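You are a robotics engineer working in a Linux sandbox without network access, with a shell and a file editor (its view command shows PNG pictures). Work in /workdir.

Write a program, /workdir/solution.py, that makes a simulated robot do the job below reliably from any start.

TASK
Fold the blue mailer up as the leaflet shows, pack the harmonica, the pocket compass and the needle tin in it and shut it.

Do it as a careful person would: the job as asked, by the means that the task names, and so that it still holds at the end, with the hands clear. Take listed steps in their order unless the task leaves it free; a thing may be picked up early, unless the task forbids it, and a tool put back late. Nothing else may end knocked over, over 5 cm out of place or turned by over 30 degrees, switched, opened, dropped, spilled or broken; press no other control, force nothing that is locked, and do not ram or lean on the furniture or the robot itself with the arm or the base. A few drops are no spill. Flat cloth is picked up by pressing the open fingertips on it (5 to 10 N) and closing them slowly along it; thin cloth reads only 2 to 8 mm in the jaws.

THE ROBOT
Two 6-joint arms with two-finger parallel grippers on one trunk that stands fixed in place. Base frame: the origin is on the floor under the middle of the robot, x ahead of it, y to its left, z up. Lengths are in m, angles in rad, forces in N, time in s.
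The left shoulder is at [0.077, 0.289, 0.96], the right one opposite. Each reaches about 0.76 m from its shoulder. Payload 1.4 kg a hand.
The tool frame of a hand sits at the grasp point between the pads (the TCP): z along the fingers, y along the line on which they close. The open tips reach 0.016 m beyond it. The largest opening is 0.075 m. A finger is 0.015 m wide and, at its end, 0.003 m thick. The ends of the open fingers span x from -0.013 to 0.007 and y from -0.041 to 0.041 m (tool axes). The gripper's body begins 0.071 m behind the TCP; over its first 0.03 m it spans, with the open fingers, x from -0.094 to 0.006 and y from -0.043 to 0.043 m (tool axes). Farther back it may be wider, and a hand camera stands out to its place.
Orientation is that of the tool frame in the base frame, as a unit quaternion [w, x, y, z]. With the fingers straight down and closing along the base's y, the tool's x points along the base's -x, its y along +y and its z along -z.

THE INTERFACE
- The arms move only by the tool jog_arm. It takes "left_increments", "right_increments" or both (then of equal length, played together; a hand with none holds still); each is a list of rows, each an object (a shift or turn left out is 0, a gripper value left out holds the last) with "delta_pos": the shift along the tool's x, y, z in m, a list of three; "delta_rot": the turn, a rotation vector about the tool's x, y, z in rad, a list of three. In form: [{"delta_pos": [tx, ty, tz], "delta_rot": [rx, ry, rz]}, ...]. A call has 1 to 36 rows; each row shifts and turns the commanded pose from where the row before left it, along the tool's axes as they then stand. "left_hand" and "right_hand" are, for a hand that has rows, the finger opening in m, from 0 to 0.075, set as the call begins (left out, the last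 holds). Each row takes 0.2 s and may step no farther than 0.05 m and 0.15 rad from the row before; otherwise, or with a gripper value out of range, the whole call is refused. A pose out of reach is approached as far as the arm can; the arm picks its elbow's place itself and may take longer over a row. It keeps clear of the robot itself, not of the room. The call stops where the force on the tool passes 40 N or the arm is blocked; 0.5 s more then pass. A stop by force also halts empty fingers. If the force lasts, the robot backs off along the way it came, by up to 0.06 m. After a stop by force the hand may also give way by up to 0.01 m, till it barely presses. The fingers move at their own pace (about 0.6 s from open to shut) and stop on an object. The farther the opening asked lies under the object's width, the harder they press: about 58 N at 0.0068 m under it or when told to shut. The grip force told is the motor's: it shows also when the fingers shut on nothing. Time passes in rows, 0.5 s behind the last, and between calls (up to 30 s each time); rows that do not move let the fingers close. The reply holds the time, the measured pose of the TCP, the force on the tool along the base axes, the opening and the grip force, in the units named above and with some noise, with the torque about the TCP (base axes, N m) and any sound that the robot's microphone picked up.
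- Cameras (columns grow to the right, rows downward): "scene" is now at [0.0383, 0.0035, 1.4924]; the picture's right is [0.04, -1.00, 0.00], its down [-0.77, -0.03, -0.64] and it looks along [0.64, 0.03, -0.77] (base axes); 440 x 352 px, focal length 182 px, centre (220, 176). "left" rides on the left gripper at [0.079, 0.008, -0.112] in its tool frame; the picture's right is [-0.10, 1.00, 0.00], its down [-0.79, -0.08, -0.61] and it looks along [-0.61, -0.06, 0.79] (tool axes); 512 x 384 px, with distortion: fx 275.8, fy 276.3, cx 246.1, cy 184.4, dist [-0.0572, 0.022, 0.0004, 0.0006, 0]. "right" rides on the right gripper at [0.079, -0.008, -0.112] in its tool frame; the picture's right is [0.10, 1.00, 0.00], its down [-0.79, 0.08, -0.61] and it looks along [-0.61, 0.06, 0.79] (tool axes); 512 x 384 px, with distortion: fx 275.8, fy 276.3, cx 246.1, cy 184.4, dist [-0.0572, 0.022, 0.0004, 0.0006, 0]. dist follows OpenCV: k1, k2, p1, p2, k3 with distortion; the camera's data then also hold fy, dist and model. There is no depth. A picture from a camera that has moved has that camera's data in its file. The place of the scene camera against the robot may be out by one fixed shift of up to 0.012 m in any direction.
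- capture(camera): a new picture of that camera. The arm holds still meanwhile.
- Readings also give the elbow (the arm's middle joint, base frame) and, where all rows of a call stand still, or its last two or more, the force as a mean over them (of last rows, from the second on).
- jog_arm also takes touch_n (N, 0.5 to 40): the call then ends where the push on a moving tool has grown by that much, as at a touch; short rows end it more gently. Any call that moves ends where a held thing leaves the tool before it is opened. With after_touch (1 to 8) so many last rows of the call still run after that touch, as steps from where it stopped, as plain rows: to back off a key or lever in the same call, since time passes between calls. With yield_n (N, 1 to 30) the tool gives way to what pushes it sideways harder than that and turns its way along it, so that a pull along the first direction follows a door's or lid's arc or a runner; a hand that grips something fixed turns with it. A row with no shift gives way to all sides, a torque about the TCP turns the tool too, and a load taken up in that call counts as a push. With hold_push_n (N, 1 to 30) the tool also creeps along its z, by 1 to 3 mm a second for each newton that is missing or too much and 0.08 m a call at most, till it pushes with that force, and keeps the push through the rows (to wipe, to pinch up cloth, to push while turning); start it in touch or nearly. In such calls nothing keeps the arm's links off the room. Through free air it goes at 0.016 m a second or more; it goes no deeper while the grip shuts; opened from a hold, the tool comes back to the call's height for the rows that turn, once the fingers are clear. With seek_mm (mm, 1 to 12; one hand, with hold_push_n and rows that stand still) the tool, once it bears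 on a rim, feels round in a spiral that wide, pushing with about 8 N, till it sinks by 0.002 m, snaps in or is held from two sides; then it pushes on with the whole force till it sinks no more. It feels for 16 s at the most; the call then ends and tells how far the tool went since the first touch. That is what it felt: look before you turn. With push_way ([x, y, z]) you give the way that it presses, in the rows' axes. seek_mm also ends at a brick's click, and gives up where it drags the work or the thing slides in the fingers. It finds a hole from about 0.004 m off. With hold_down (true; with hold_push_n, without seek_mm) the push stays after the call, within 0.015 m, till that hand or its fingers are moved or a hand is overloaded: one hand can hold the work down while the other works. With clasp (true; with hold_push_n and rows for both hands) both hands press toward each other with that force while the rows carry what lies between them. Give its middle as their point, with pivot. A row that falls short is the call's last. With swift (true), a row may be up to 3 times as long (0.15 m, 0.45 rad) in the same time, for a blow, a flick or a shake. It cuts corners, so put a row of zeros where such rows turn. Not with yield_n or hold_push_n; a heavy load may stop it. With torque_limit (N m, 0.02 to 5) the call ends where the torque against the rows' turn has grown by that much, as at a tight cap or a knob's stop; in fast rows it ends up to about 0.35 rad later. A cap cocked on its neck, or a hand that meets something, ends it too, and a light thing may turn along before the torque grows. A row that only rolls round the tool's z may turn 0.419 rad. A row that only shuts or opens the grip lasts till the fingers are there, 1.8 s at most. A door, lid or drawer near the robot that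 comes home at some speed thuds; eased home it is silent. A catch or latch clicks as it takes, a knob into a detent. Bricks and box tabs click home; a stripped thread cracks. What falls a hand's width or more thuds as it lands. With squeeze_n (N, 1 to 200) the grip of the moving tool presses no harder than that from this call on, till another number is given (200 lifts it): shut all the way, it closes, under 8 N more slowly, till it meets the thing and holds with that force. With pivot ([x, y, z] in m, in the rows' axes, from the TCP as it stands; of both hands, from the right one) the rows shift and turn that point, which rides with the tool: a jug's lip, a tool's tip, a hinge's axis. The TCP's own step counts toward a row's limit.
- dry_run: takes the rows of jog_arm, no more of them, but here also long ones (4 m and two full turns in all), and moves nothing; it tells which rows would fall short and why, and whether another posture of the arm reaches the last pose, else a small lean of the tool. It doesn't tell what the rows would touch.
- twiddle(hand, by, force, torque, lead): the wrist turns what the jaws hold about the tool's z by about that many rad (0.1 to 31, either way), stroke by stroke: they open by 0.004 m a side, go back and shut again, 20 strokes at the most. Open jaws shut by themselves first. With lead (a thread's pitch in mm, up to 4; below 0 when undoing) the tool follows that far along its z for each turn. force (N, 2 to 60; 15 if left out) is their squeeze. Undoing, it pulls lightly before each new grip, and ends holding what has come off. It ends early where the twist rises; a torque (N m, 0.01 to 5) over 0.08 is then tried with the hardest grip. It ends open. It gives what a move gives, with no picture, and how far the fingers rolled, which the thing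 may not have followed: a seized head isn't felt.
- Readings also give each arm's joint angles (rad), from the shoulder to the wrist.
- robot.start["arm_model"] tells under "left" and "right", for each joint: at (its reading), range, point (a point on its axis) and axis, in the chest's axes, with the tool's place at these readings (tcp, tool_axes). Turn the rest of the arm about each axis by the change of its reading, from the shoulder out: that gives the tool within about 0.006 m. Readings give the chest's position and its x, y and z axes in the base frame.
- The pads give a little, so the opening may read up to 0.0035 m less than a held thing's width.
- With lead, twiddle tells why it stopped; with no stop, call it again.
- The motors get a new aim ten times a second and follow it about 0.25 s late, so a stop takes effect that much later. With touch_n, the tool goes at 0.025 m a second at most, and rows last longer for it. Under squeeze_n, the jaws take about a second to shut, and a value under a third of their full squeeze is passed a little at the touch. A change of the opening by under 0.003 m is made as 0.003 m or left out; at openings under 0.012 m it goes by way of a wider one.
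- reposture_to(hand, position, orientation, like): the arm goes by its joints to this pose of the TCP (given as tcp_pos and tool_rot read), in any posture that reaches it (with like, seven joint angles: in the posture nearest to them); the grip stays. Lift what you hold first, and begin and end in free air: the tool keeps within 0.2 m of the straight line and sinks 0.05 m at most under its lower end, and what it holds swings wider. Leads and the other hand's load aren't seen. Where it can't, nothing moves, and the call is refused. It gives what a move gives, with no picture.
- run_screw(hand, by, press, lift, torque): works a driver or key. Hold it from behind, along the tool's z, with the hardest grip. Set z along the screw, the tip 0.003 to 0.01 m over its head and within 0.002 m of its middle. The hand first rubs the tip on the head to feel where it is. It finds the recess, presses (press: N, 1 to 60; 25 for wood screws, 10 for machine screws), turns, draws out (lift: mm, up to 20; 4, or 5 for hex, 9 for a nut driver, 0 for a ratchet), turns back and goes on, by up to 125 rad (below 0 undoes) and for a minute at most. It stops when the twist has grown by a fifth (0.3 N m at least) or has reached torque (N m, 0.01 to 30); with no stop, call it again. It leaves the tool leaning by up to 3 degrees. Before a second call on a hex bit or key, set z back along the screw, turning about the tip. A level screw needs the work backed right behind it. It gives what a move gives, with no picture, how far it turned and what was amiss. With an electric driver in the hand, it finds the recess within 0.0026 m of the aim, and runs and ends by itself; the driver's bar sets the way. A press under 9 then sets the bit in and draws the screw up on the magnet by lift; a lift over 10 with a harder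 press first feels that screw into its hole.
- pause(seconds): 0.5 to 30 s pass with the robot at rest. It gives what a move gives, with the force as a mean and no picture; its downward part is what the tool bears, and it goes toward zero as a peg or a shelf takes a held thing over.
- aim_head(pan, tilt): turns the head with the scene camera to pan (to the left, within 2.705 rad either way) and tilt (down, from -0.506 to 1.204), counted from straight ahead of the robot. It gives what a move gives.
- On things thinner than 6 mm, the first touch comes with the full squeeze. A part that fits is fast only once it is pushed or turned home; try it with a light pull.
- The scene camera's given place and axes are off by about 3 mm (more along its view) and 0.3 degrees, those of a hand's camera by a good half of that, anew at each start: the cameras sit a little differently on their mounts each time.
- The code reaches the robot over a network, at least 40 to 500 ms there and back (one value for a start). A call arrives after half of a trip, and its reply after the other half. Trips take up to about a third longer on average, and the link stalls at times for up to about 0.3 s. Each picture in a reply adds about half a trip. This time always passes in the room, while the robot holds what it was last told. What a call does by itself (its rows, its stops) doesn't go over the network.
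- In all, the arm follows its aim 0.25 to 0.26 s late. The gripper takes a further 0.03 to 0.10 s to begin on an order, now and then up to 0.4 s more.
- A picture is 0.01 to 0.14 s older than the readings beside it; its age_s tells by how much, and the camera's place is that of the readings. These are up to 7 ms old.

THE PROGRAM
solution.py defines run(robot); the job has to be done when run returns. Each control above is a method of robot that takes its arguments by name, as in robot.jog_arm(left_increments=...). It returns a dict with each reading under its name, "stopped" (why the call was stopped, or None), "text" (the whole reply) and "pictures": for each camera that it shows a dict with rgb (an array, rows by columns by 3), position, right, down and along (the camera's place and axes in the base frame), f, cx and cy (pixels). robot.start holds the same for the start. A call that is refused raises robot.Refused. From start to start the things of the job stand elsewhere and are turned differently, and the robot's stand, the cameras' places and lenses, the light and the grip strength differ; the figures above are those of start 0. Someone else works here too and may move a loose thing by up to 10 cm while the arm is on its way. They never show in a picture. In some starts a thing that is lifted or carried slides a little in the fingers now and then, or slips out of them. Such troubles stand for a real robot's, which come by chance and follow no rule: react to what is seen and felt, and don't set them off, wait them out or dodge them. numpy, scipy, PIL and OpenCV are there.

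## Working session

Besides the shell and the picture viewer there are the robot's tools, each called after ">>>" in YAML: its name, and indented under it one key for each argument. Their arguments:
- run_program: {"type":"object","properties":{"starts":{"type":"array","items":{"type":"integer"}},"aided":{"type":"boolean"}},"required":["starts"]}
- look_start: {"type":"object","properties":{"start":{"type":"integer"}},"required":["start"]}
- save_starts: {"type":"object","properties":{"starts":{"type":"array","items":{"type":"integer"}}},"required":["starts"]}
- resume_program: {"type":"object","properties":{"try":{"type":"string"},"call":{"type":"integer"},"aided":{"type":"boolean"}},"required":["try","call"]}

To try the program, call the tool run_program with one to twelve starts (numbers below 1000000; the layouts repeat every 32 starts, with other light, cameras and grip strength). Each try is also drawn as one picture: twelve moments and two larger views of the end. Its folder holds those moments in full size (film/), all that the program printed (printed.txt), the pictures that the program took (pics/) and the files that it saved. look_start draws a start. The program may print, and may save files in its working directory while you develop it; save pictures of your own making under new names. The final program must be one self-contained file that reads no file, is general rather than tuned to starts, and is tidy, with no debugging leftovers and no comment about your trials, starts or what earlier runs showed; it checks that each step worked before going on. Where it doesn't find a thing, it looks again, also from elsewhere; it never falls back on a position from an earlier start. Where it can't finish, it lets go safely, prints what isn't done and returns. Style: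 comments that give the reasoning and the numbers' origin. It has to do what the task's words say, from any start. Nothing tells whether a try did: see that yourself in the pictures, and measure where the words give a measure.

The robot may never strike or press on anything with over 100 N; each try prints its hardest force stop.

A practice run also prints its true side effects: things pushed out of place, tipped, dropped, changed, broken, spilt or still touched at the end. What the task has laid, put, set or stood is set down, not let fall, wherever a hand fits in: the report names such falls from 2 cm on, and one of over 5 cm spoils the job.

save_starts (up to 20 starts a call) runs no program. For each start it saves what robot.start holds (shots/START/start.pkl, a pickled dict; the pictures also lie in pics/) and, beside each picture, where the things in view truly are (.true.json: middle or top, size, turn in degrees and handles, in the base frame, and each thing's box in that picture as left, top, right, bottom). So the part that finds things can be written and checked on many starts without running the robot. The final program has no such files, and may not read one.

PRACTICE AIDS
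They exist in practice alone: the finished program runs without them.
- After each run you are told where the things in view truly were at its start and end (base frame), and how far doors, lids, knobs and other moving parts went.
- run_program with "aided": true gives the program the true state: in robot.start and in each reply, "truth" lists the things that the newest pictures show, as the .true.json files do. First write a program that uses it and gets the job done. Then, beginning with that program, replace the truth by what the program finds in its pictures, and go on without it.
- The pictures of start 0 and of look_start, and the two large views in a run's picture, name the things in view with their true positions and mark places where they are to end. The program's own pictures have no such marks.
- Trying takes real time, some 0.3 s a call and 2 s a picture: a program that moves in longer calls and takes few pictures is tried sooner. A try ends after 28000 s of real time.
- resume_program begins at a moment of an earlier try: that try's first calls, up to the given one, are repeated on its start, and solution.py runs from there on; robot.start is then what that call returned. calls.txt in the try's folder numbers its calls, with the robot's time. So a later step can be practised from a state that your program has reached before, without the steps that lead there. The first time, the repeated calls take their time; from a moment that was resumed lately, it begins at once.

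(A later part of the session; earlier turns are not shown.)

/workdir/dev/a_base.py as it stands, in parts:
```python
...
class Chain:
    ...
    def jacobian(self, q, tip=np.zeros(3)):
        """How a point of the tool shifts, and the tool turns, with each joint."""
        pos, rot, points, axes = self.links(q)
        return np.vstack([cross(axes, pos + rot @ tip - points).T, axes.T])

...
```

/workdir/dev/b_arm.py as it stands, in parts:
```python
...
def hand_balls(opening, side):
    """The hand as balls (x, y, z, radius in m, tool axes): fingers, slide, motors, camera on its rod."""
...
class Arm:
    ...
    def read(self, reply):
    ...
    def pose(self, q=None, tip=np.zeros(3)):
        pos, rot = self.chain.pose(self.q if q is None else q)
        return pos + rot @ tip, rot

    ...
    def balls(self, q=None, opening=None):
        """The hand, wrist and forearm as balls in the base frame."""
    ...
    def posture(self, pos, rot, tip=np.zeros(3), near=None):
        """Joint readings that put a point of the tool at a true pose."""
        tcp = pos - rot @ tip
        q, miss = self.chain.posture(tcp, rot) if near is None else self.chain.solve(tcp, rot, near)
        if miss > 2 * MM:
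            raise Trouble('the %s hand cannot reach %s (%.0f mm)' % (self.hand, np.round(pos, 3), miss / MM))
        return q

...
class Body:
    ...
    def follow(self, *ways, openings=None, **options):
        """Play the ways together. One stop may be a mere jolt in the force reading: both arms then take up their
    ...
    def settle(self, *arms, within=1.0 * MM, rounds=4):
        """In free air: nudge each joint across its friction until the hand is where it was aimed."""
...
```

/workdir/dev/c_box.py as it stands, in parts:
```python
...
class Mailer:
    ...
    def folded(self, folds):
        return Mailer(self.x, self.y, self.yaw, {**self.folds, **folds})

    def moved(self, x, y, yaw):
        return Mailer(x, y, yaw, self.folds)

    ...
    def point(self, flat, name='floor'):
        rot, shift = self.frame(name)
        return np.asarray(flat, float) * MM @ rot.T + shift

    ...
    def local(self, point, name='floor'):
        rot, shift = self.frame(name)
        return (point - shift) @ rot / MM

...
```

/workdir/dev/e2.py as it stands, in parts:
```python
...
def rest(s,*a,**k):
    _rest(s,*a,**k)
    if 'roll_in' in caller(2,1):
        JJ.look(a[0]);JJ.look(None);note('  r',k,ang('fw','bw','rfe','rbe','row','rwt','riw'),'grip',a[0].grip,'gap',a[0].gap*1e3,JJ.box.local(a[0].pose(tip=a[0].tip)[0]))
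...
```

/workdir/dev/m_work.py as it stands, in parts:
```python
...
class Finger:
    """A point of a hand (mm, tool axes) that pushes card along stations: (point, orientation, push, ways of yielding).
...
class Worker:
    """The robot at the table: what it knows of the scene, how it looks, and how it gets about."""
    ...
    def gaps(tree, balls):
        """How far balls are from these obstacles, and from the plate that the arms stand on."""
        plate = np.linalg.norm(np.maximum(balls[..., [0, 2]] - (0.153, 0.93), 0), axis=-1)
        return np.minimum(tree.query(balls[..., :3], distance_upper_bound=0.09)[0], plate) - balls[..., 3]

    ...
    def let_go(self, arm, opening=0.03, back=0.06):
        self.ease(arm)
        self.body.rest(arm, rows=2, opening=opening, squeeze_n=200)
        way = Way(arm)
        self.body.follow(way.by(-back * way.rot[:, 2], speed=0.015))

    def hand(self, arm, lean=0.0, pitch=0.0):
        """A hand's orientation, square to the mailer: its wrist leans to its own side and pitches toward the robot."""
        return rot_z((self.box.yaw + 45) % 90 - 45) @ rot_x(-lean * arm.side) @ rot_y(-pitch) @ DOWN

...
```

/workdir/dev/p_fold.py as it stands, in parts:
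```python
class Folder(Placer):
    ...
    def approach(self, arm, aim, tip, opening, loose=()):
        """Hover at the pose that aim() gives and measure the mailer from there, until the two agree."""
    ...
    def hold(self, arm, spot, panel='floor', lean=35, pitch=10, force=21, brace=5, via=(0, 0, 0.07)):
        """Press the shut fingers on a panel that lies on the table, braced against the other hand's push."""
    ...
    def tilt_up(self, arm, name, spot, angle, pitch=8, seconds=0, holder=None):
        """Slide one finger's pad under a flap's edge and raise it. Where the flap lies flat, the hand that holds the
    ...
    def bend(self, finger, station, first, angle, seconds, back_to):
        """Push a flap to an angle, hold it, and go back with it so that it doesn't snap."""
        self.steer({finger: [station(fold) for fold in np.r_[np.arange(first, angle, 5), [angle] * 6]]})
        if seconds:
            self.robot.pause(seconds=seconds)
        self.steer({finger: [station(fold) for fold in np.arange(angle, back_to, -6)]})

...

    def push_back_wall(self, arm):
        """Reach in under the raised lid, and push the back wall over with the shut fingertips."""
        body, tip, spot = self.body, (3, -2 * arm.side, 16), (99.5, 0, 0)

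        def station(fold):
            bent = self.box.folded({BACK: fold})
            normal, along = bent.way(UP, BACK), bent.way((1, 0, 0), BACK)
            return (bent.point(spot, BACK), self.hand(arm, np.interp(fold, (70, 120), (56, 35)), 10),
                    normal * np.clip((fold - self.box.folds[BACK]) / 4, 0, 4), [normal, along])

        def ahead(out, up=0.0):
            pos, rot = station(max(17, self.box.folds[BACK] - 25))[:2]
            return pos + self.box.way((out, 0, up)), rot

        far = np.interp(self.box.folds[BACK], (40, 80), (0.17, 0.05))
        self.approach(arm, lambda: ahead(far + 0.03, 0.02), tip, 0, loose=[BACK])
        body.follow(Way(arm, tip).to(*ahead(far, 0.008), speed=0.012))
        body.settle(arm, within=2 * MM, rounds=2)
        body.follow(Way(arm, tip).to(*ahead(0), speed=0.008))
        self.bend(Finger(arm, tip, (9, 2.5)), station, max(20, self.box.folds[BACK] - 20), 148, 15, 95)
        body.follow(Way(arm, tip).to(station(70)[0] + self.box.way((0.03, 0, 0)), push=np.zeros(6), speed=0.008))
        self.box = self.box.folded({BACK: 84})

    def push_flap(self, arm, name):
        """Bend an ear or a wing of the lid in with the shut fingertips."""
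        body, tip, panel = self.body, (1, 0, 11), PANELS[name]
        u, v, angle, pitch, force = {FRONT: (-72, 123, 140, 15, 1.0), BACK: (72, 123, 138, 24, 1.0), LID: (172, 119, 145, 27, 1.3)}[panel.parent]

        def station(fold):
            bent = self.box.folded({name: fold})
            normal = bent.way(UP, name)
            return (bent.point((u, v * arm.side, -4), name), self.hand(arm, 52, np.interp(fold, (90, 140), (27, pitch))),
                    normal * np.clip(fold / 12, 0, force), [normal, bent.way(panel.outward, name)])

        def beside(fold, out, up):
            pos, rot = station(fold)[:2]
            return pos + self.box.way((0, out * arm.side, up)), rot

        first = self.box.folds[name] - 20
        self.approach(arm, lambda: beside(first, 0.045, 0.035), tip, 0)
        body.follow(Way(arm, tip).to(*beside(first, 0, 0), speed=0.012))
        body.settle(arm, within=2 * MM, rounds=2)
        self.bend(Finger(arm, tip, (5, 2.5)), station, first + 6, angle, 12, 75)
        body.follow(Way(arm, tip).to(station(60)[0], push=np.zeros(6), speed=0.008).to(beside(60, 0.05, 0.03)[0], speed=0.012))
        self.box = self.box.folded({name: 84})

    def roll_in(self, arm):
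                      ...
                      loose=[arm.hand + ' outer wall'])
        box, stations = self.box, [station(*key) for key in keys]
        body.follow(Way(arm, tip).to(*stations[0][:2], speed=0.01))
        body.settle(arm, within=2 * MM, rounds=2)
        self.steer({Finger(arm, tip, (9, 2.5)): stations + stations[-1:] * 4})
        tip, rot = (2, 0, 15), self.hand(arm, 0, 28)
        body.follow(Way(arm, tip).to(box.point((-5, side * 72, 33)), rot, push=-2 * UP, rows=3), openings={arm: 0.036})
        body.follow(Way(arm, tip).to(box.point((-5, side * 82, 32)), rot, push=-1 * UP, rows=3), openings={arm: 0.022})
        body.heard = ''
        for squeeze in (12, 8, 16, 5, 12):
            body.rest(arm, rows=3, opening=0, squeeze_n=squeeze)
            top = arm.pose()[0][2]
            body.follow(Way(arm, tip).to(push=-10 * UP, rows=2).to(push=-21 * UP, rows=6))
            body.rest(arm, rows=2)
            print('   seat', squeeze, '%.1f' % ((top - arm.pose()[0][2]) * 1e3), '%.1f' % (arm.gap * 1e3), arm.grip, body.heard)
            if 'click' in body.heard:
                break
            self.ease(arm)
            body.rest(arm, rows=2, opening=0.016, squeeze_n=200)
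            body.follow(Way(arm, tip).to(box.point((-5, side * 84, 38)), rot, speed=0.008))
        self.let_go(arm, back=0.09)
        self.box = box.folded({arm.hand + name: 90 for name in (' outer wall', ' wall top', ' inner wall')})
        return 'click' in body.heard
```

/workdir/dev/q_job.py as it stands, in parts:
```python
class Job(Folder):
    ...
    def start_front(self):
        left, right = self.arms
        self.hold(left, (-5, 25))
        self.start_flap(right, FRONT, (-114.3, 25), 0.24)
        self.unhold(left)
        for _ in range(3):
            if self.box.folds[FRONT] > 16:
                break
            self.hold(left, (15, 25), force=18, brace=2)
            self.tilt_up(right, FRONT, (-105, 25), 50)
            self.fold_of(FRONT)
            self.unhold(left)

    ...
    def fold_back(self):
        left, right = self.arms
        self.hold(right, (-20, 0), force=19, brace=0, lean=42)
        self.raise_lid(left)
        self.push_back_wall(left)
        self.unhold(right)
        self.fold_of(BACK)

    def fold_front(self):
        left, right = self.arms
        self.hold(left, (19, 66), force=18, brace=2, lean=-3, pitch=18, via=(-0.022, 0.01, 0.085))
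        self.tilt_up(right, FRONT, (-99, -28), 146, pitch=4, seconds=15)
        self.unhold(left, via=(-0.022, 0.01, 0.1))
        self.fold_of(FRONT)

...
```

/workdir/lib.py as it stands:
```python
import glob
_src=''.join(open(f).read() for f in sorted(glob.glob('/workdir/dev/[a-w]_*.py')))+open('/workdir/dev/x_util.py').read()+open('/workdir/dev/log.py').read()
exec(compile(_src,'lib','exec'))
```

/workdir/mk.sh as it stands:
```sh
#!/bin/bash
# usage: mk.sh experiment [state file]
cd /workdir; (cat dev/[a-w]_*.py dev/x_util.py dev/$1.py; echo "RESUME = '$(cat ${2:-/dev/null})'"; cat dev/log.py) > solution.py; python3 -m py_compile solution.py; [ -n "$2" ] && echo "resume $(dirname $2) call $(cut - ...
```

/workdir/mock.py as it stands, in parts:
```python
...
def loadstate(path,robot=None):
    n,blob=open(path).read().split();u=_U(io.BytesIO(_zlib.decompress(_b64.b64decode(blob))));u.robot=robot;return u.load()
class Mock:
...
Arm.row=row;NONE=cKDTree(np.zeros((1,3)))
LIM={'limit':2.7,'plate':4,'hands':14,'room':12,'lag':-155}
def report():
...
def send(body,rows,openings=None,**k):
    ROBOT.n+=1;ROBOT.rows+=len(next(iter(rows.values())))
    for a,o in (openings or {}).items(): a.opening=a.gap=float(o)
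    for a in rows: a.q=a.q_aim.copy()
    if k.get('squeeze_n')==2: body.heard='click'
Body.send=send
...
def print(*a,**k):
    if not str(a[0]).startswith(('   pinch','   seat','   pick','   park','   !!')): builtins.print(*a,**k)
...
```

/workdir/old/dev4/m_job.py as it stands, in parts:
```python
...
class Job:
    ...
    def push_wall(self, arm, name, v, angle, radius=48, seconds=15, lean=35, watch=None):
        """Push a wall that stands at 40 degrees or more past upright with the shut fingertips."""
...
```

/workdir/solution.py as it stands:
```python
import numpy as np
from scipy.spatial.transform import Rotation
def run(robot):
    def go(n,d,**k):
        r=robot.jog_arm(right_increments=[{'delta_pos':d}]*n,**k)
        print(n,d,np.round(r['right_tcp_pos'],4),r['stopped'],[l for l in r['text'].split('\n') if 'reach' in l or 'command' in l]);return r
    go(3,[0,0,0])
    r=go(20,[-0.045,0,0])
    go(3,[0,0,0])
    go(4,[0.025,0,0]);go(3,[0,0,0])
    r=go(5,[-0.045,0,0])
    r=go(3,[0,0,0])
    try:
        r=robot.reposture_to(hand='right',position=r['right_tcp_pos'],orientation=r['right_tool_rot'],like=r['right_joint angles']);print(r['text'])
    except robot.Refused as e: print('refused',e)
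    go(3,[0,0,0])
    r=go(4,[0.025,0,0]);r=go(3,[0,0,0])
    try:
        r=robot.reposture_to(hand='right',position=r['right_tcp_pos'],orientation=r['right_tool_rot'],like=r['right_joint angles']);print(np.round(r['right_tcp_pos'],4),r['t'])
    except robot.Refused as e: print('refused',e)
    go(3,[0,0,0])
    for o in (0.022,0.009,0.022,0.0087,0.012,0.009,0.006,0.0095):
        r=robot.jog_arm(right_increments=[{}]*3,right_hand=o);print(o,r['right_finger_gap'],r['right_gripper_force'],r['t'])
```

```bash
cd /workdir; python3 - <<'E'
p='dev/p_fold.py';s=open(p).read()
a=s.index("    def push_back_wall(self");b=s.index("    def push_flap(self")
s=s[:a]+'''    def push_wall(self, arm, name, v, angle, last_lean):
        """Reach in under a wall that is raised a little, and push it over with the shut fingertips."""
        body, tip, outward = self.body, (3, -2 * arm.side, 16), PANELS[name].outward
        spot = 99.5 * outward + (0, v, 0)

        def station(fold):
            bent = self.box.folded({name: fold})
            normal, along = bent.way(UP, name), bent.way(outward, name)
            return (bent.point(spot, name), self.hand(arm, np.interp(fold, (70, 120), (56, last_lean)), 10),
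                    normal * np.clip((fold - self.box.folds[name] + 8) / 12, 0, 4), [normal, along])

        def ahead(out, up=0.0):
            pos, rot = station(max(16, self.box.folds[name] - 25))[:2]
            return pos + self.box.way(out * outward + up * UP), rot

        far = np.interp(self.box.folds[name], (40, 80), (0.17, 0.05)) if name == BACK else 0.03   # clear of the lid
        self.approach(arm, lambda: ahead(far + 0.03, 0.02), tip, 0, loose=[name])
        body.follow(Way(arm, tip).to(*ahead(far, 0.008 * (name == BACK)), speed=0.012))
        body.settle(arm, within=2 * MM, rounds=2)
        body.follow(Way(arm, tip).to(*ahead(0), speed=0.008))
        self.bend(Finger(arm, tip, (9, 2.5)), station, max(20, self.box.folds[name] - 20), angle, 15, 95)
        body.follow(Way(arm, tip).to(station(70)[0] + self.box.way(0.03 * outward), push=np.zeros(6), speed=0.008))
        self.box = self.box.folded({name: 86})

'''+s[b:]
a=s.index("        body.heard = ''\n        for squeeze");b=s.index("        self.let_go(arm, back=0.09)")
s=s[:a]+'''        body.heard = ''
        for opening, w in ((0.0125, 28), (0.009, 22), (0.009, 12), (0.006, 12), (0.0095, 8)):
            body.rest(arm, rows=3, opening=opening)
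            print('   seat', opening, '%.1f' % (arm.gap * 1e3), arm.grip, body.heard)
            if 'click' in body.heard:
                break
            body.follow(Way(arm, tip).to(box.point((-5, side * 85, w)), push=-10 * UP, rows=4))
            body.rest(arm, rows=2)
            print('   slid', '%.1f' % (arm.gap * 1e3), arm.grip, body.heard)
            if 'click' in body.heard:
                break
'''+s[b:]
open(p,'w').write(s)
p='dev/q_job.py';s=open(p).read()
s=s.replace("self.push_back_wall(left)","self.push_wall(left, BACK, 0, 148, 35)")
s=s.replace("self.hold(left, (19, 66), force=18, brace=2, lean=-3, pitch=18, via=(-0.022, 0.01, 0.085))","self.hold(left, (22, 15), force=20, brace=2, lean=-3, pitch=12, via=(-0.022, 0.01, 0.085))")
s=s.replace("self.tilt_up(right, FRONT, (-99, -28), 146, pitch=4, seconds=15)","self.push_wall(right, FRONT, -18, 152, 54)")
s=s.replace("if self.box.folds[FRONT] > 16:","if self.box.folds[FRONT] > 21:")
open(p,'w').write(s)
p='mock.py';s=open(p).read()
s=s.replace("if k.get('squeeze_n')==2: body.heard='click'","if openings and 0.0095 in openings.values(): body.heard='click'").replace("'hands':14","'hands':20").replace("'   seat',","'   seat','   slid',")
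open(p,'w').write(s)
E
./mk.sh e1; time python3 mock.py runs/062_start{2,22}/state_take_stock.txt
```

```text
#### runs/062_start2/state_take_stock.txt
   edge 0.240 C 0.420 0.020 span [-475.  575.]
     ! lag r -156 hold<start_tuck
     ! hands told -6 push_wall<fold_front
     ! hands told 14 shut<<module>
#### runs/062_start22/state_take_stock.txt
   edge 0.330 C 0.430 -0.027 span [-515.  520.]
     ! hands told -10 push_wall<fold_front
     ! hands told 14 shut<<module>
real	0m18.942s
user	0m19.078s
sys	0m0.032s
```

```bash
cd /workdir; cat > t1.py <<'E'
exec(open('/workdir/mock.py').read().split("if __name__")[0])
J=loadstate('runs/063_start2/state_fold_back.txt');ROBOT=J.robot=J.body.robot=Mock();ROBOT.job=J
L,R=J.arms;tip=np.array((5,3,14))*MM;rt=np.array((3,2,16))*MM
J.box=J.box.moved(0.42,-0.03,90)
def told(a,p,rot,tip,f):
    q=a.posture(p,rot,tip);return q,q+a.chain.jacobian(q,tip).T@np.r_[f,0,0,0]/a.STIFFNESS
for force in (20,14):
 for pitch,v,rv,rp in ((12,15,-18,10),(12,40,-18,10),(18,40,-18,0),(24,30,-18,0),(24,40,-25,-5),(18,66,-28,4)):
  for ll in (54,62):
    q,tq=told(L,J.box.point((22,v,3)),J.hand(L,-3,pitch),tip,(0,-2,-force));b=L.balls(tq,0);o=[]
    for fold in (60,90,110,130,152):
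        bent=J.box.folded({FRONT:fold});n=bent.way(UP,FRONT)
        rq,rtq=told(R,bent.point((-99.5,rv,0),FRONT),J.hand(R,np.interp(fold,(70,120),(56,ll)),rp),rt,6*n);c=R.balls(rtq,0)
        d=np.linalg.norm(b[:,None,:3]-c[None,:,:3],axis=2)-b[:,None,3]-c[None,:,3];i,j=np.unravel_index(d.argmin(),d.shape)
        o.append('%4.0f (%d,%d)'%(d.min()*1e3,i,j))
    print(force,pitch,v,rv,rp,ll,*o,'plate %.0f'%(Worker.gaps(NONE,b).min()*1e3),J.box.local(L.pose(tq,tip)[0]))
print(len(b),np.c_[np.arange(45),hand_balls(0,1)*1e3][34:])
E
python3 t1.py
```

```text
20 12 15 -18 10 54   38 (45,18)   23 (16,0)    7 (16,17)   -0 (16,17)    7 (15,20) plate 100 [ 35.7  45.  -54.5]
20 12 15 -18 10 62   38 (45,18)   23 (16,0)    8 (16,17)    1 (16,17)   10 (15,20) plate 100 [ 35.7  45.  -54.5]
20 12 40 -18 10 54   44 (16,17)   22 (16,17)    7 (16,17)    2 (16,17)    9 (16,20) plate 77 [ 35.7  67.3 -49.9]
20 12 40 -18 10 62   44 (16,17)   23 (16,17)    8 (16,17)    4 (16,17)   13 (16,20) plate 77 [ 35.7  67.3 -49.9]
20 18 40 -18 0 54   53 (16,17)   33 (16,17)   22 (16,17)   21 (16,17)   27 (16,20) plate 59 [ 40.9  77.5 -49.5]
20 18 40 -18 0 62   53 (16,17)   34 (16,17)   23 (16,17)   23 (16,17)   30 (16,20) plate 59 [ 40.9  77.5 -49.5]
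20 24 30 -18 0 54   59 (16,17)   41 (16,17)   30 (16,17)   28 (16,17)   34 (16,20) plate 51 [ 46.4  78.3 -52.4]
20 24 30 -18 0 62   59 (16,17)   41 (16,17)   31 (16,17)   30 (16,17)   37 (16,20) plate 51 [ 46.4  78.3 -52.4]
20 24 40 -25 -5 54   69 (16,17)   53 (16,17)   45 (16,17)   45 (12,17)   50 (12,17) plate 42 [ 46.3  86.8 -50.5]
20 24 40 -25 -5 62   69 (16,17)   53 (16,17)   45 (16,17)   46 (16,17)   51 (12,17) plate 42 [ 46.3  86.8 -50.5]
20 18 66 -28 4 54   73 (16,17)   58 (16,17)   51 (16,17)   49 (12,17)   53 (16,20) plate 35 [ 40.6 100.1 -45.1]
20 18 66 -28 4 62   73 (16,17)   58 (16,17)   52 (16,17)   50 (12,17)   55 (12,17) plate 35 [ 40.6 100.1 -45.1]
14 12 15 -18 10 54   32 (16,17)   12 (15,17)   -0 (15,17)    2 (15,20)   10 (15,22) plate 106 [ 26.4  34.6 -37.2]
14 12 15 -18 10 62   32 (16,17)   12 (15,17)    2 (15,17)    6 (15,18)   16 (15,22) plate 106 [ 26.4  34.6 -37.2]
14 12 40 -18 10 54   32 (16,17)   10 (16,17)    2 (16,17)    4 (16,20)   14 (16,22) plate 82 [ 26.5  57.6 -33.9]
14 12 40 -18 10 62   32 (16,17)   11 (16,17)    5 (16,17)    9 (16,20)   21 (16,22) plate 82 [ 26.5  57.6 -33.9]
14 18 40 -18 0 54   39 (16,17)   20 (16,17)   16 (16,17)   18 (16,20)   27 (16,22) plate 66 [ 30.   64.8 -33.8]
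14 18 40 -18 0 62   39 (16,17)   21 (16,17)   18 (16,17)   23 (16,20)   33 (16,22) plate 66 [ 30.   64.8 -33.8]
14 24 30 -18 0 54   44 (16,17)   26 (16,17)   22 (16,17)   24 (16,20)   32 (16,22) plate 61 [ 33.6  62.3 -36.2]
14 24 30 -18 0 62   44 (16,17)   27 (16,17)   23 (16,17)   28 (16,20)   38 (16,22) plate 61 [ 33.6  62.3 -36.2]
14 24 40 -25 -5 54   54 (16,17)   39 (16,17)   37 (16,17)   38 (12,17)   48 (12,20) plate 51 [ 33.5  71.3 -34.9]
14 24 40 -25 -5 62   54 (16,17)   40 (16,17)   38 (16,17)   41 (12,17)   52 (12,20) plate 51 [ 33.5  71.3 -34.9]
14 18 66 -28 4 54   61 (16,17)   48 (16,17)   44 (12,17)   44 (12,17)   49 (16,30) plate 42 [ 29.7  88.4 -30.6]
14 18 66 -28 4 62   61 (16,17)   48 (16,17)   45 (12,17)   46 (12,17)   54 (12,20) plate 42 [ 29.7  88.4 -30.6]
49 [[  34.  -12.    0.  -76.   16.]
 [  35.  -76.    0.  -76.   16.]
 [  36.  -44.    0.  -95.   32.]
 [  37.  -44.    0. -125.   32.]
 [  38.  -44.    0. -155.   32.]
 [  39.  -44.    0. -185.   32.]
 [  40.    0.    6. -122.    8.]
 [  41.   20.    6. -122.    8.]
 [  42.   40.    6. -122.    8.]
 [  43.   60.    6. -122.    8.]
 [  44.   89.    9. -125.   23.]]
```

```bash
cd /workdir; python3 - <<'E'
p='dev/q_job.py';s=open(p).read()
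s=s.replace("self.hold(left, (22, 15), force=20, brace=2, lean=-3, pitch=12,","self.hold(left, (22, 36), force=20, brace=2, lean=-4, pitch=24,")
s=s.replace("self.push_wall(right, FRONT, -18, 152, 54)","self.push_wall(right, FRONT, -22, 152, 56, 0)")
s=s.replace("self.push_wall(left, BACK, 0, 148, 35)","self.push_wall(left, BACK, 0, 148, 35, 10)")
open(p,'w').write(s)
p='dev/p_fold.py';s=open(p).read()
s=s.replace("def push_wall(self, arm, name, v, angle, last_lean):","def push_wall(self, arm, name, v, angle, last_lean, pitch):").replace("(56, last_lean)), 10),","(56, last_lean)), pitch),")
open(p,'w').write(s)
E
./mk.sh e1; time python3 mock.py runs/062_start{2,22}/state_take_stock.txt
```

```text
#### runs/062_start2/state_take_stock.txt
   edge 0.240 C 0.420 0.020 span [-475.  575.]
     ! lag r -156 hold<start_tuck
     ! hands told 14 shut<<module>
#### runs/062_start22/state_take_stock.txt
   edge 0.330 C 0.430 -0.027 span [-515.  520.]
     ! hands told 14 shut<<module>
real	0m18.782s
user	0m18.933s
sys	0m0.040s
```

>>> run_program:
  starts: [24,13,22,5]
  aided: true

```text
start 24: the program ran to its end; ended at 1095 s after 803 calls; force stops 3, the hardest at 40 N; side effects: none; picture: runs/067_start24/film.png
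truly, at the start (base frame, m): blue mailer middle [0.516, 0.025, 0.741], turned 5.0 degrees; harmonica middle [0.409, -0.269, 0.748], turned -166.0 degrees; blue mailer inside top [0.515, 0.029, 0.743], turned 5.0 degrees; pocket compass middle [0.431, -0.373, 0.748], turned -74.0 degrees; needle tin middle [0.592, 0.411, 0.748], turned -175.0 degrees; blue mailer left front ear middle [0.416, -0.067, 0.741], turned to -0.0 degrees (shut 90.0, open 0.0); blue mailer left inner wall middle [0.328, 0.007, 0.741], turned to -0.0 degrees (shut 90.0, open 0.0); blue mailer left wall top middle [0.362, 0.01, 0.741], turned to -0.0 degrees (shut 90.0, open 0.0); blue mailer left outer wall middle [0.396, 0.013, 0.741], turned to -0.0 degrees (shut 90.0, open 0.0); blue mailer front wall middle [0.524, -0.058, 0.741], turned to 0.0 degrees (shut 90.0, open 0.0); blue mailer left back ear middle [0.401, 0.096, 0.741], turned to 0.0 degrees (shut 90.0, open 0.0); blue mailer left lid wing middle [0.401, 0.179, 0.741], turned to 0.0 degrees (shut 90.0, open 0.0); blue mailer back wall middle [0.508, 0.107, 0.741], turned to -0.0 degrees (shut 90.0, open 0.0); blue mailer lid middle [0.5, 0.188, 0.741], turned to -0.0 degrees (shut 90.0, open 0.0); blue mailer right front ear middle [0.63, -0.047, 0.741], turned to -0.0 degrees (shut 90.0, open 0.0); blue mailer tuck flap middle [0.493, 0.266, 0.741], turned to -0.0 degrees (shut 90.0, open 0.0)
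truly, at the end (base frame, m): blue mailer middle [0.417, -0.035, 0.742], turned -91.0 degrees; harmonica middle [0.38, -0.437, 0.748], turned 158.0 degrees; blue mailer inside top [0.421, -0.035, 0.743], turned -91.0 degrees; needle tin middle [0.592, 0.411, 0.748], turned -175.0 degrees; blue mailer right wall top middle [0.416, -0.12, 0.805], turned to 82.3 degrees (shut 90.0, open 0.0); blue mailer left wall top middle [0.419, 0.05, 0.806], turned to 69.6 degrees (shut 90.0, open 0.0); blue mailer right inner wall middle [0.416, -0.117, 0.775], turned to 97.0 degrees (shut 90.0, open 0.0); blue mailer right outer wall middle [0.416, -0.124, 0.773], turned to 89.6 degrees (shut 90.0, open 0.0); blue mailer right front ear middle [0.342, -0.131, 0.769], turned to -56.9 degrees (shut 90.0, open 0.0); blue mailer left inner wall middle [0.419, 0.046, 0.776], turned to 108.9 degrees (shut 90.0, open 0.0); blue mailer left outer wall middle [0.419, 0.053, 0.773], turned to 89.8 degrees (shut 90.0, open 0.0); blue mailer right lid wing middle [0.47, -0.136, 0.854], turned to -0.7 degrees (shut 90.0, open 0.0); blue mailer right back ear middle [0.445, -0.121, 0.771], turned to 89.5 degrees (shut 90.0, open 0.0); blue mailer front wall middle [0.362, -0.034, 0.773], turned to 81.9 degrees (shut 90.0, open 0.0); blue mailer left lid wing middle [0.473, 0.064, 0.854], turned to -0.3 degrees (shut 90.0, open 0.0); blue mailer lid middle [0.471, -0.036, 0.854], turned to -3.8 degrees (shut 90.0, open 0.0)
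truly, parts that move: blue mailer left front ear turns from 90 (shut) to 0 (open) degrees: -0 at the start, -75.2 to 0.1 on the way, -57.7 at the end; blue mailer left inner wall turns from 90 (shut) to 0 (open) degrees: -0 at the start, -0.1 to 110.7 on the way, 108.9 at the end; blue mailer left wall top turns from 90 (shut) to 0 (open) degrees: -0 at the start, -0.1 to 98.9 on the way, 69.6 at the end; blue mailer left outer wall turns from 90 (shut) to 0 (open) degrees: -0 at the start, -0 to 90.4 on the way, 89.8 at the end; blue mailer front wall turns from 90 (shut) to 0 (open) degrees: 0 at the start, 0 to 160.2 on the way, 81.9 at the end; blue mailer left back ear turns from 90 (shut) to 0 (open) degrees: 0 at the start, -22.2 to 146.2 on the way, 89.5 at the end; blue mailer left lid wing turns from 90 (shut) to 0 (open) degrees: 0 at the start, -0.3 to 0.2 on the way, -0.3 at the end; blue mailer back wall turns from 90 (shut) to 0 (open) degrees: -0 at the start, -0 to 144.4 on the way, 90.6 at the end
TROUBLE the left side has not clicked home @ fold_side:1850<left_side:1868<steps:2007

start 13: the program ran to its end; ended at 1008 s after 830 calls; force stops 0; side effects: none; picture: runs/067_start13/film.png
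truly, at the start (base frame, m): blue mailer middle [0.469, 0.072, 0.741], turned -18.0 degrees; harmonica middle [0.422, -0.323, 0.748], turned 170.0 degrees; blue mailer inside top [0.47, 0.076, 0.743], turned -18.0 degrees; pocket compass middle [0.459, -0.174, 0.748], turned 68.0 degrees; needle tin middle [0.533, 0.516, 0.748], turned 133.0 degrees; blue mailer left front ear middle [0.341, 0.027, 0.741], turned to -0.0 degrees (shut 90.0, open 0.0); blue mailer front wall middle [0.443, -0.007, 0.741], turned to 0.0 degrees (shut 90.0, open 0.0); blue mailer left inner wall middle [0.289, 0.129, 0.741], turned to -0.0 degrees (shut 90.0, open 0.0); blue mailer left wall top middle [0.321, 0.119, 0.741], turned to -0.0 degrees (shut 90.0, open 0.0); blue mailer left outer wall middle [0.354, 0.108, 0.741], turned to -0.0 degrees (shut 90.0, open 0.0); blue mailer left back ear middle [0.391, 0.182, 0.741], turned to 0.0 degrees (shut 90.0, open 0.0); blue mailer left lid wing middle [0.424, 0.259, 0.741], turned to 0.0 degrees (shut 90.0, open 0.0); blue mailer right front ear middle [0.546, -0.039, 0.741], turned to -0.0 degrees (shut 90.0, open 0.0); blue mailer back wall middle [0.494, 0.151, 0.741], turned to -0.0 degrees (shut 90.0, open 0.0); blue mailer lid middle [0.519, 0.228, 0.741], turned to -0.0 degrees (shut 90.0, open 0.0); blue mailer right outer wall middle [0.583, 0.035, 0.741], turned to -0.0 degrees (shut 90.0, open 0.0)
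truly, at the end (base frame, m): blue mailer middle [0.411, 0.045, 0.741], turned -92.0 degrees; harmonica middle [0.434, 0.044, 0.751], turned -91.0 degrees; blue mailer inside top [0.415, 0.045, 0.743], turned -92.0 degrees; pocket compass middle [0.574, -0.247, 0.748], turned 57.0 degrees; needle tin middle [0.533, 0.516, 0.748], turned 133.0 degrees; copper shield can middle [0.405, -0.47, 0.773], turned -90.0 degrees; blue mailer left front ear middle [0.34, 0.144, 0.769], turned to -57.3 degrees (shut 90.0, open 0.0); blue mailer left lid wing middle [0.473, 0.143, 0.854], turned to 0.0 degrees (shut 90.0, open 0.0); blue mailer left wall top middle [0.414, 0.13, 0.805], turned to 85.1 degrees (shut 90.0, open 0.0); blue mailer left outer wall middle [0.414, 0.133, 0.773], turned to 89.6 degrees (shut 90.0, open 0.0); blue mailer left inner wall middle [0.414, 0.126, 0.774], turned to 94.2 degrees (shut 90.0, open 0.0); copper shield can middle [0.405, -0.56, 0.773], turned -90.0 degrees; silvered amplifier tube middle [0.527, -0.482, 0.79], turned -90.0 degrees; blue mailer tuck flap middle [0.474, 0.043, 0.931], turned to 16.6 degrees (shut 90.0, open 0.0); blue mailer right lid wing middle [0.468, -0.057, 0.854], turned to 0.0 degrees (shut 90.0, open 0.0); blue mailer right front ear middle [0.334, -0.05, 0.769], turned to -57.8 degrees (shut 90.0, open 0.0)
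truly, parts that move: blue mailer left front ear turns from 90 (shut) to 0 (open) degrees: -0 at the start, -73.6 to 0.1 on the way, -57.3 at the end; blue mailer front wall turns from 90 (shut) to 0 (open) degrees: 0 at the start, 0 to 159.7 on the way, 82.3 at the end; blue mailer left inner wall turns from 90 (shut) to 0 (open) degrees: -0 at the start, -0 to 95.5 on the way, 94.2 at the end; blue mailer left wall top turns from 90 (shut) to 0 (open) degrees: -0 at the start, -0 to 99.5 on the way, 85.1 at the end; blue mailer left outer wall turns from 90 (shut) to 0 (open) degrees: -0 at the start, -0.5 to 90.4 on the way, 89.6 at the end; blue mailer left back ear turns from 90 (shut) to 0 (open) degrees: 0 at the start, -27.9 to 146.6 on the way, 89.4 at the end; blue mailer left lid wing turns from 90 (shut) to 0 (open) degrees: 0 at the start, 0 to 0.2 on the way, 0 at the end; blue mailer right front ear turns from 90 (shut) to 0 (open) degrees: -0 at the start, -73.6 to -0 on the way, -57.8 at the end
TROUBLE the harmonica is out of reach @ rake:1347<park:1322<pack:1364<pack_all:1875<steps:2007

start 22: the program ran to its end; ended at 1085 s after 835 calls; force stops 2, the hardest at 40 N; side effects: none; picture: runs/067_start22/film.png
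truly, at the start (base frame, m): blue mailer middle [0.545, 0.051, 0.741], turned 40.0 degrees; harmonica middle [0.507, -0.228, 0.748], turned 153.0 degrees; blue mailer inside top [0.542, 0.054, 0.743], turned 40.0 degrees; pocket compass middle [0.629, -0.239, 0.748], turned 42.0 degrees; needle tin middle [0.386, 0.346, 0.748], turned 67.0 degrees; copper shield can middle [0.455, -0.57, 0.773], turned -90.0 degrees; copper shield can middle [0.455, -0.66, 0.773], turned -90.0 degrees; blue mailer left lid wing middle [0.362, 0.111, 0.741], turned to 0.0 degrees (shut 90.0, open 0.0); blue mailer tuck flap middle [0.388, 0.235, 0.741], turned to -0.0 degrees (shut 90.0, open 0.0); blue mailer lid middle [0.438, 0.176, 0.741], turned to -0.0 degrees (shut 90.0, open 0.0); silvered amplifier tube middle [0.577, -0.582, 0.79], turned -90.0 degrees; blue mailer left back ear middle [0.41, 0.043, 0.741], turned to 0.0 degrees (shut 90.0, open 0.0); amber detector tube middle [0.577, -0.648, 0.79], turned -90.0 degrees; blue mailer back wall middle [0.491, 0.114, 0.741], turned to -0.0 degrees (shut 90.0, open 0.0); blue mailer right lid wing middle [0.515, 0.241, 0.741], turned to 0.0 degrees (shut 90.0, open 0.0); silvered amplifier tube middle [0.643, -0.549, 0.79], turned -90.0 degrees
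truly, at the end (base frame, m): blue mailer middle [0.438, -0.033, 0.742], turned -90.0 degrees; harmonica middle [0.584, -0.406, 0.748], turned 168.0 degrees; blue mailer inside top [0.442, -0.033, 0.743], turned -90.0 degrees; pocket compass middle [0.629, -0.239, 0.748], turned 42.0 degrees; blue mailer right wall top middle [0.438, -0.118, 0.805], turned to 81.1 degrees (shut 90.0, open 0.0); blue mailer left front ear middle [0.364, 0.065, 0.769], turned to -56.1 degrees (shut 90.0, open 0.0); blue mailer right front ear middle [0.364, -0.13, 0.769], turned to -55.4 degrees (shut 90.0, open 0.0); blue mailer right inner wall middle [0.438, -0.114, 0.775], turned to 98.2 degrees (shut 90.0, open 0.0); blue mailer right outer wall middle [0.438, -0.121, 0.773], turned to 89.6 degrees (shut 90.0, open 0.0); blue mailer left wall top middle [0.439, 0.053, 0.806], turned to 69.7 degrees (shut 90.0, open 0.0); blue mailer left inner wall middle [0.439, 0.049, 0.776], turned to 108.5 degrees (shut 90.0, open 0.0); blue mailer left outer wall middle [0.439, 0.056, 0.773], turned to 89.8 degrees (shut 90.0, open 0.0); blue mailer right back ear middle [0.468, -0.118, 0.772], turned to 89.4 degrees (shut 90.0, open 0.0); blue mailer front wall middle [0.382, -0.032, 0.773], turned to 81.3 degrees (shut 90.0, open 0.0); blue mailer right lid wing middle [0.499, -0.133, 0.854], turned to -1.2 degrees (shut 90.0, open 0.0); blue mailer left lid wing middle [0.499, 0.067, 0.854], turned to -0.0 degrees (shut 90.0, open 0.0)
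truly, parts that move: blue mailer left lid wing turns from 90 (shut) to 0 (open) degrees: 0 at the start, 0 to 0.2 on the way, -0 at the end; blue mailer tuck flap turns from 90 (shut) to 0 (open) degrees: -0 at the start, -0 to 42.5 on the way, 15.7 at the end; blue mailer lid turns from 90 (shut) to 0 (open) degrees: -0 at the start, -17.7 to 9.7 on the way, -6.1 at the end; blue mailer left back ear turns from 90 (shut) to 0 (open) degrees: 0 at the start, -22.3 to 145.1 on the way, 89.5 at the end; blue mailer back wall turns from 90 (shut) to 0 (open) degrees: -0 at the start, -0.1 to 144.4 on the way, 88.1 at the end; blue mailer right lid wing turns from 90 (shut) to 0 (open) degrees: 0 at the start, -1.5 to 0.1 on the way, -1.2 at the end; blue mailer left inner wall turns from 90 (shut) to 0 (open) degrees: -0 at the start, -0.1 to 111 on the way, 108.5 at the end; blue mailer left wall top turns from 90 (shut) to 0 (open) degrees: -0 at the start, -0 to 99.3 on the way, 69.7 at the end
TROUBLE the left side has not clicked home @ fold_side:1850<left_side:1868<steps:2007

start 5: the program ran to its end; ended at 870 s after 723 calls; force stops 1, the hardest at 40 N; side effects: none; picture: runs/067_start5/film.png
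truly, at the start (base frame, m): blue mailer middle [0.454, -0.012, 0.741], turned -37.0 degrees; harmonica middle [0.422, -0.254, 0.748], turned 62.0 degrees; blue mailer inside top [0.456, -0.008, 0.743], turned -37.0 degrees; pocket compass middle [0.555, -0.207, 0.748], turned -112.0 degrees; needle tin middle [0.378, 0.35, 0.748], turned 15.0 degrees; blue mailer left inner wall middle [0.303, 0.102, 0.741], turned to -0.0 degrees (shut 90.0, open 0.0); blue mailer left wall top middle [0.33, 0.081, 0.741], turned to -0.0 degrees (shut 90.0, open 0.0); blue mailer left outer wall middle [0.358, 0.06, 0.741], turned to -0.0 degrees (shut 90.0, open 0.0); blue mailer left back ear middle [0.417, 0.118, 0.741], turned to 0.0 degrees (shut 90.0, open 0.0); blue mailer left front ear middle [0.319, -0.012, 0.741], turned to -0.0 degrees (shut 90.0, open 0.0); blue mailer left lid wing middle [0.472, 0.18, 0.741], turned to 0.0 degrees (shut 90.0, open 0.0); blue mailer back wall middle [0.504, 0.055, 0.741], turned to -0.0 degrees (shut 90.0, open 0.0); blue mailer front wall middle [0.404, -0.078, 0.741], turned to 0.0 degrees (shut 90.0, open 0.0); blue mailer lid middle [0.552, 0.12, 0.741], turned to -0.0 degrees (shut 90.0, open 0.0); blue mailer right front ear middle [0.491, -0.141, 0.741], turned to -0.0 degrees (shut 90.0, open 0.0); blue mailer tuck flap middle [0.599, 0.182, 0.741], turned to -0.0 degrees (shut 90.0, open 0.0)
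truly, at the end (base frame, m): blue mailer middle [0.421, -0.061, 0.742], turned -85.0 degrees; blue mailer inside top [0.425, -0.06, 0.744], turned -85.0 degrees; pocket compass middle [0.585, -0.315, 0.748], turned -139.0 degrees; blue mailer right front ear middle [0.357, -0.168, 0.769], turned to -42.9 degrees (shut 90.0, open 0.0); blue mailer left back ear middle [0.443, 0.028, 0.772], turned to 86.8 degrees (shut 90.0, open 0.0); blue mailer right wall top middle [0.43, -0.145, 0.806], turned to 80.2 degrees (shut 90.0, open 0.0); blue mailer left front ear middle [0.34, 0.034, 0.769], turned to -42.4 degrees (shut 90.0, open 0.0); blue mailer left lid wing middle [0.467, 0.044, 0.854], turned to -0.5 degrees (shut 90.0, open 0.0); blue mailer right inner wall middle [0.429, -0.142, 0.776], turned to 99.0 degrees (shut 90.0, open 0.0); blue mailer right outer wall middle [0.43, -0.149, 0.774], turned to 89.6 degrees (shut 90.0, open 0.0); blue mailer left outer wall middle [0.411, 0.059, 0.743], turned to 0.5 degrees (shut 90.0, open 0.0); blue mailer front wall middle [0.363, -0.066, 0.774], turned to 76.7 degrees (shut 90.0, open 0.0); blue mailer lid middle [0.476, -0.056, 0.854], turned to -0.5 degrees (shut 90.0, open 0.0); blue mailer left wall top middle [0.408, 0.094, 0.743], turned to 1.0 degrees (shut 90.0, open 0.0); blue mailer right back ear middle [0.458, -0.143, 0.772], turned to 89.4 degrees (shut 90.0, open 0.0); blue mailer back wall middle [0.473, -0.056, 0.773], turned to 89.6 degrees (shut 90.0, open 0.0)
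truly, parts that move: blue mailer left inner wall turns from 90 (shut) to 0 (open) degrees: -0 at the start, -0 to 0.8 on the way, 0.7 at the end; blue mailer left wall top turns from 90 (shut) to 0 (open) degrees: -0 at the start, -0.1 to 1.1 on the way, 1 at the end; blue mailer left outer wall turns from 90 (shut) to 0 (open) degrees: -0 at the start, -0 to 3.1 on the way, 0.5 at the end; blue mailer left back ear turns from 90 (shut) to 0 (open) degrees: 0 at the start, -15.3 to 145.4 on the way, 86.8 at the end; blue mailer left front ear turns from 90 (shut) to 0 (open) degrees: -0 at the start, -76.4 to 0.1 on the way, -42.4 at the end; blue mailer left lid wing turns from 90 (shut) to 0 (open) degrees: 0 at the start, -0.5 to 0.2 on the way, -0.5 at the end; blue mailer back wall turns from 90 (shut) to 0 (open) degrees: -0 at the start, -0 to 142.2 on the way, 89.6 at the end; blue mailer front wall turns from 90 (shut) to 0 (open) degrees: 0 at the start, 0 to 160.5 on the way, 76.7 at the end
TROUBLE the right side has not clicked home @ fold_side:1850<right_side:1863<steps:2007
```

```bash
cd /workdir; for s in 13 24; do sed -n '/= fold_front/,$p' runs/067_start$s/notes.txt | grep -v checkpoint | sed 's/ misfit//; s/l=-[0-9]*\(([-+0-9]*)\)\? //; s/tf=[0-9]*\(([-+0-9]*)\)\? //' | cut -c1-200; done; grep -h ">>" runs/067_start{22,5}/notes.txt | cut -c1-200
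```

```text
311 ===== fold_front
318 M hold<fold_front err -1 -1 0.6 (prior 1 -1 0.6) fw=40 bw=86 lbe=-13(+8) rbe=-13 0.01
328 M push_wall<fold_front err 2 -1 1.2 (prior -1 -1 0.6) fw=40(-4) bw=86 lfe=0(+3) lbe=-13(+4) rbe=-13 0.02
361 M fold_front err 0 -1 0.2 (prior 0 -3 -0.8) fw=96(+3) bw=86 lfe=-42(+44) lbe=-13(+6) rfe=-42(+41) rbe=-13 0.01
361 ===== turn_round
368 M pinch<pinch_front err -2 -1 -0.1 (prior 0 -1 0.2) fw=96(-3) bw=86 lfe=-42(+44) lbe=-13(+7) llw=0(+3) rfe=-42(+34) rbe=-13 0.01
377    pinch front wall left 2.5
382 ===== right_ears
389 M push_flap<fold_ears err -1 0 0.5 (prior 2 3 0.0) fw=91(-10) bw=82 lfe=-42(+37) lbe=-13 llw=0(+3) rfe=-42(+35) rbe=-13 0.02
427 M push_flap<fold_ears err 0 -2 1.1 (prior -2 -1 1.5) fw=91(-16) bw=82 lfe=-42(+33) lbe=-13 llw=0(+3) rfe=-42(+126) rbe=-13 0.02
462 ===== left_ears
469 M pinch<pinch_front err 1 -1 0.1 (prior -1 -3 0.1) fw=91(-6) bw=73 lfe=-42(+34) lbe=-13 rfe=-42(+126) rbe=83(+8) 0.03
479    pinch front wall right 2.6
486 M push_flap<fold_ears err 1 -0 -0.4 (prior 1 -0 0.1) fw=90(-7) bw=73 lfe=-42(+34) lbe=-13 rfe=-42(+126) rbe=83(+4) 0.02
524 M push_flap<fold_ears err 1 -0 -0.4 (prior 1 1 -0.4) fw=90(-7) bw=73 lfe=-42(+126) lbe=-13 rfe=-42(+126) rbe=83(+3) 0.01
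559 ===== right_side
566 M pinch<pinch_ear err 1 -1 0.1 (prior 4 3 -0.4) fw=90(-6) bw=70 lfe=-42(+126) lbe=88(+5) rfe=-42(+126) rbe=83(+7) 0.03
576    pinch left back ear left 2.1
584 M tilt_up<fold_side err 0 -1 1.0 (prior 2 1 -2.9) fw=90(-5) bw=89 lfe=-42(+126) lbe=86(+5) rfe=-42(+126) rbe=83(+9) 0.02
619 M roll_in<fold_side err -3 -0 0.6 (prior 1 1 2.0) fw=86 bw=89 lfe=-42(+121) lbe=92 rfe=-42(+126) rbe=88(+6) row=42 0.03
646    >> 792.5 stopped in row 3 (right hand): the held thing left the tool; the commanded pose is now the measured one
648    seat 0.0125 12.5 4.2 
650    slid 12.6 6.1 
651    >> 799.2 stopped in row 3 (right hand): the held thing left the tool; the commanded pose is now the measured one
653    seat 0.009 8.6 43.4 
655    slid 8.6 43.3 
656    seat 0.009 8.6 43.5 
658    slid 8.6 43.5 
659    seat 0.006 9.0 25.7 
660    >> 810.4 heard: click
661    slid 9.0 25.1 heard: click
667 ===== left_side
674 M pinch<pinch_side err 1 -2 0.4 (prior -2 -2 1.6) fw=82(+14) bw=90 lfe=-41(+121) lbe=88(+5) rfe=-56(+146) rbe=90 row=90 rwt=80(+10) riw=99(-9) rlw=0(-3) 0.03
682    pinch floor right 8.6
694 M tilt_up<fold_side err -1 -4 -0.3 (prior 2 -2 -0.0) fw=82(+15) bw=90 lfe=-41(+121) lbe=88(+4) rfe=-58(+148) rbe=90 row=90 rwt=80(+10) riw=100(-10) 0.03
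729 M roll_in<fold_side err -2 -1 0.0 (prior 1 -1 0.7) fw=82(+16) bw=90 lfe=-42(+122) lbe=88(+7) low=41 liw=1(-3) rfe=-58(+148) rbe=90 row=90 rwt=80(+10) riw=100(-10) 0.03
755    seat 0.0125 14.6 16.3 
757    slid 14.3 15.1 
758    >> 915.1 heard: click
758    >> 915.1 stopped in row 3 (left hand): the held thing left the tool; the commanded pose is now the measured one
760    seat 0.009 9.4 3.9 heard: click
771 M left_side err 1 -2 1.0 (prior 1 2 1.0) fw=82(+8) bw=90 lfe=-57(+147) lbe=89 low=90 lwt=85(+5) liw=94(-4) rfe=-58(+148) rbe=90 row=90 rwt=80(+10) riw=99(-9) 0.02
771 ===== pack_all
776 S harmonica 0.61 [ 1. -4.] 0
787    pick harmonica right gap 26.5
790    in hand 0.75 [ 2.1 -0.7]
803    in box harmonica 0.3142857142857143 35
830    found harmonica 0.53 [332. -48.] 50
830 F ('h', array([-104.,  -93.]))
830 TROUBLE the harmonica is out of reach @ rake:1347<park:1322<pack:1364<pack_all:1875<steps:2007
345 ===== fold_front
352 M hold<fold_front err -2 0 0.4 (prior 0 1 0.5) fw=26 bw=85(-4) lbe=-10(+14) llw=0(+7) rbe=-10 0.01
363 M push_wall<fold_front err -3 5 0.1 (prior -2 0 0.4) fw=26 bw=84 lbe=-10(+15) rfe=0(-4) rbe=-10(+6) 0.04
396 M fold_front err -2 -0 -0.3 (prior -4 4 -0.9) fw=96 bw=84(-4) lfe=-43(+44) lbe=-10(+13) rfe=-43(+39) rbe=-10(+3) rlw=0(+4) 0.01
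396 ===== turn_round
403 M pinch<pinch_front err -2 0 -0.1 (prior -2 -0 -0.3) fw=96(-4) bw=84 lfe=-43(+43) lbe=-10(+11) llw=0(+3) rfe=-43(+39) rbe=-10 rlw=0(+3) 0.02
412    pinch front wall left 2.2
417 ===== right_ears
424 M push_flap<fold_ears err -1 -1 0.3 (prior 3 3 0.0) fw=90(-18) bw=81 lfe=-43(+40) lbe=-10(+6) llw=0(+3) rfe=-43(+40) rbe=-10 0.03
461 M push_flap<fold_ears err -1 0 0.1 (prior -1 0 0.3) fw=90(-25) bw=81 lfe=-43(+38) lbe=-10(+6) llw=0(+3) rfe=-43(+126) rbe=-10 0.03
496 ===== left_ears
503 M pinch<pinch_front err 0 -1 -0.1 (prior -2 -2 -0.9) fw=90(-21) bw=74 lfe=-43(+45) lbe=-10 llw=0(+3) rfe=-43(+126) rbe=83(+8) 0.05
513    pinch front wall right 2.4
520 M push_flap<fold_ears err -1 -0 -0.6 (prior 2 0 -0.1) fw=90(-7) bw=74 lfe=-43(+44) lbe=-10 rfe=-43(+126) rbe=83 0.02
555 M push_flap<fold_ears err -1 -0 -0.4 (prior -1 1 -0.6) fw=90(-7) bw=74 lfe=-43(+127) lbe=-10 rfe=-43(+125) rbe=83 0.01
590 ===== right_side
597 M pinch<pinch_ear err 0 -1 -0.3 (prior -0 1 -0.4) fw=90(-7) bw=68 lfe=-43(+127) lbe=87(+8) rfe=-43(+125) rbe=83(+5) 0.02
607    pinch left back ear left 2.0
615 M tilt_up<fold_side err -1 1 0.6 (prior -1 3 -1.3) fw=90(-7) bw=89 lfe=-43(+127) lbe=88(+3) rfe=-43(+125) rbe=83(+6) 0.01
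651 M roll_in<fold_side err -6 -1 -0.2 (prior -6 1 -1.4) fw=87(-4) bw=90 lfe=-43(+127) lbe=90 rfe=-43(+125) rbe=83(+7) row=42 0.02
679    seat 0.0125 15.6 25.4 
681    slid 14.8 22.0 
682    >> 942.1 heard: click
682    >> 942.1 stopped in row 2 (right hand): the held thing left the tool; the commanded pose is now the measured one
684    seat 0.009 9.2 13.7 heard: click
690 ===== left_side
697 M pinch<pinch_side err -0 -0 -0.4 (prior -4 -2 1.8) fw=82(+12) bw=91 lfe=-42(+127) lbe=87(+8) rfe=-57(+147) rbe=90 row=90 rwt=81(+9) riw=98(-8) 0.03
706    pinch floor right 8.6
717 M tilt_up<fold_side err -2 -2 -0.5 (prior -1 -1 0.0) fw=82(+15) bw=91 lfe=-42(+127) lbe=87(+5) rfe=-56(+146) rbe=90 row=90 rwt=81(+9) riw=99(-9) 0.02
726    >> 997.4 stopped in row 5 (left hand): the force on the tool passed its limit at 40 N (the readings are from after the stop); the commanded pose is now the measured one
754 M roll_in<fold_side err -3 0 0.0 (prior -0 0 0.5) fw=82(+16) bw=91 lfe=-43(+128) lbe=87(+11) low=43 rfe=-59(+149) rbe=90 row=90 rwt=82(+8) riw=99(-9) 0.03
781    seat 0.0125 16.6 30.0 
783    slid 16.0 27.1 
784    seat 0.009 15.0 49.7 
786    slid 14.0 49.8 
787    seat 0.009 13.6 30.2 
789    slid 13.0 27.8 
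790    seat 0.006 8.8 32.8 
792    slid 8.6 33.1 
793    >> 1080.2 stopped in row 2 (left hand): the force on the tool passed its limit at 40 N (the readings are from after the stop); the commanded pose is now the measured one
795    seat 0.0095 10.8 6.8 
797    slid 10.8 6.1 
803 TROUBLE the left side has not clicked home @ fold_side:1850<left_side:1868<steps:2007
358    >> 446.4 the right forearm leant on something, up to 4 N
360    >> 448.6 the right forearm leant on something, up to 4 N
364    >> 467.6 the right forearm leant on something, up to 4 N
365    >> 468.6 the right forearm leant on something, up to 4 N
703    >> 924.2 stopped in row 3 (right hand): the held thing left the tool; the commanded pose is now the measured one
706    >> 928.7 stopped in row 3 (right hand): the held thing left the tool; the commanded pose is now the measured one
711    >> 936.0 heard: click
712    >> 937.6 stopped in row 2 (right hand): the held thing left the tool; the commanded pose is now the measured one
755    >> 988.2 stopped in row 5 (left hand): the force on the tool passed its limit at 40 N (the readings are from after the stop); the commanded pose is now the measured one
814    >> 1056.5 stopped in row 2 (left hand): the held thing left the tool; the commanded pose is now the measured one
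825    >> 1070.7 stopped in row 1 (left hand): the force on the tool passed its limit at 40 N (the readings are from after the stop); the commanded pose is now the measured one
313    >> 352.0 stopped in row 1 (right hand): the force on the tool passed its limit at 40 N (the readings are from after the stop); the commanded pose is now the measured one
360    >> 407.6 the right forearm leant on something, up to 5 N
361    >> 408.6 the right forearm leant on something, up to 5 N
362    >> 409.5 the right forearm leant on something, up to 4 N
366    >> 428.1 the right forearm leant on something, up to 6 N
367    >> 429.1 the right forearm leant on something, up to 6 N
699    >> 839.0 stopped in row 3 (right hand): the held thing left the tool; the commanded pose is now the measured one
704    >> 845.6 stopped in row 3 (right hand): the held thing left the tool; the commanded pose is now the measured one
```

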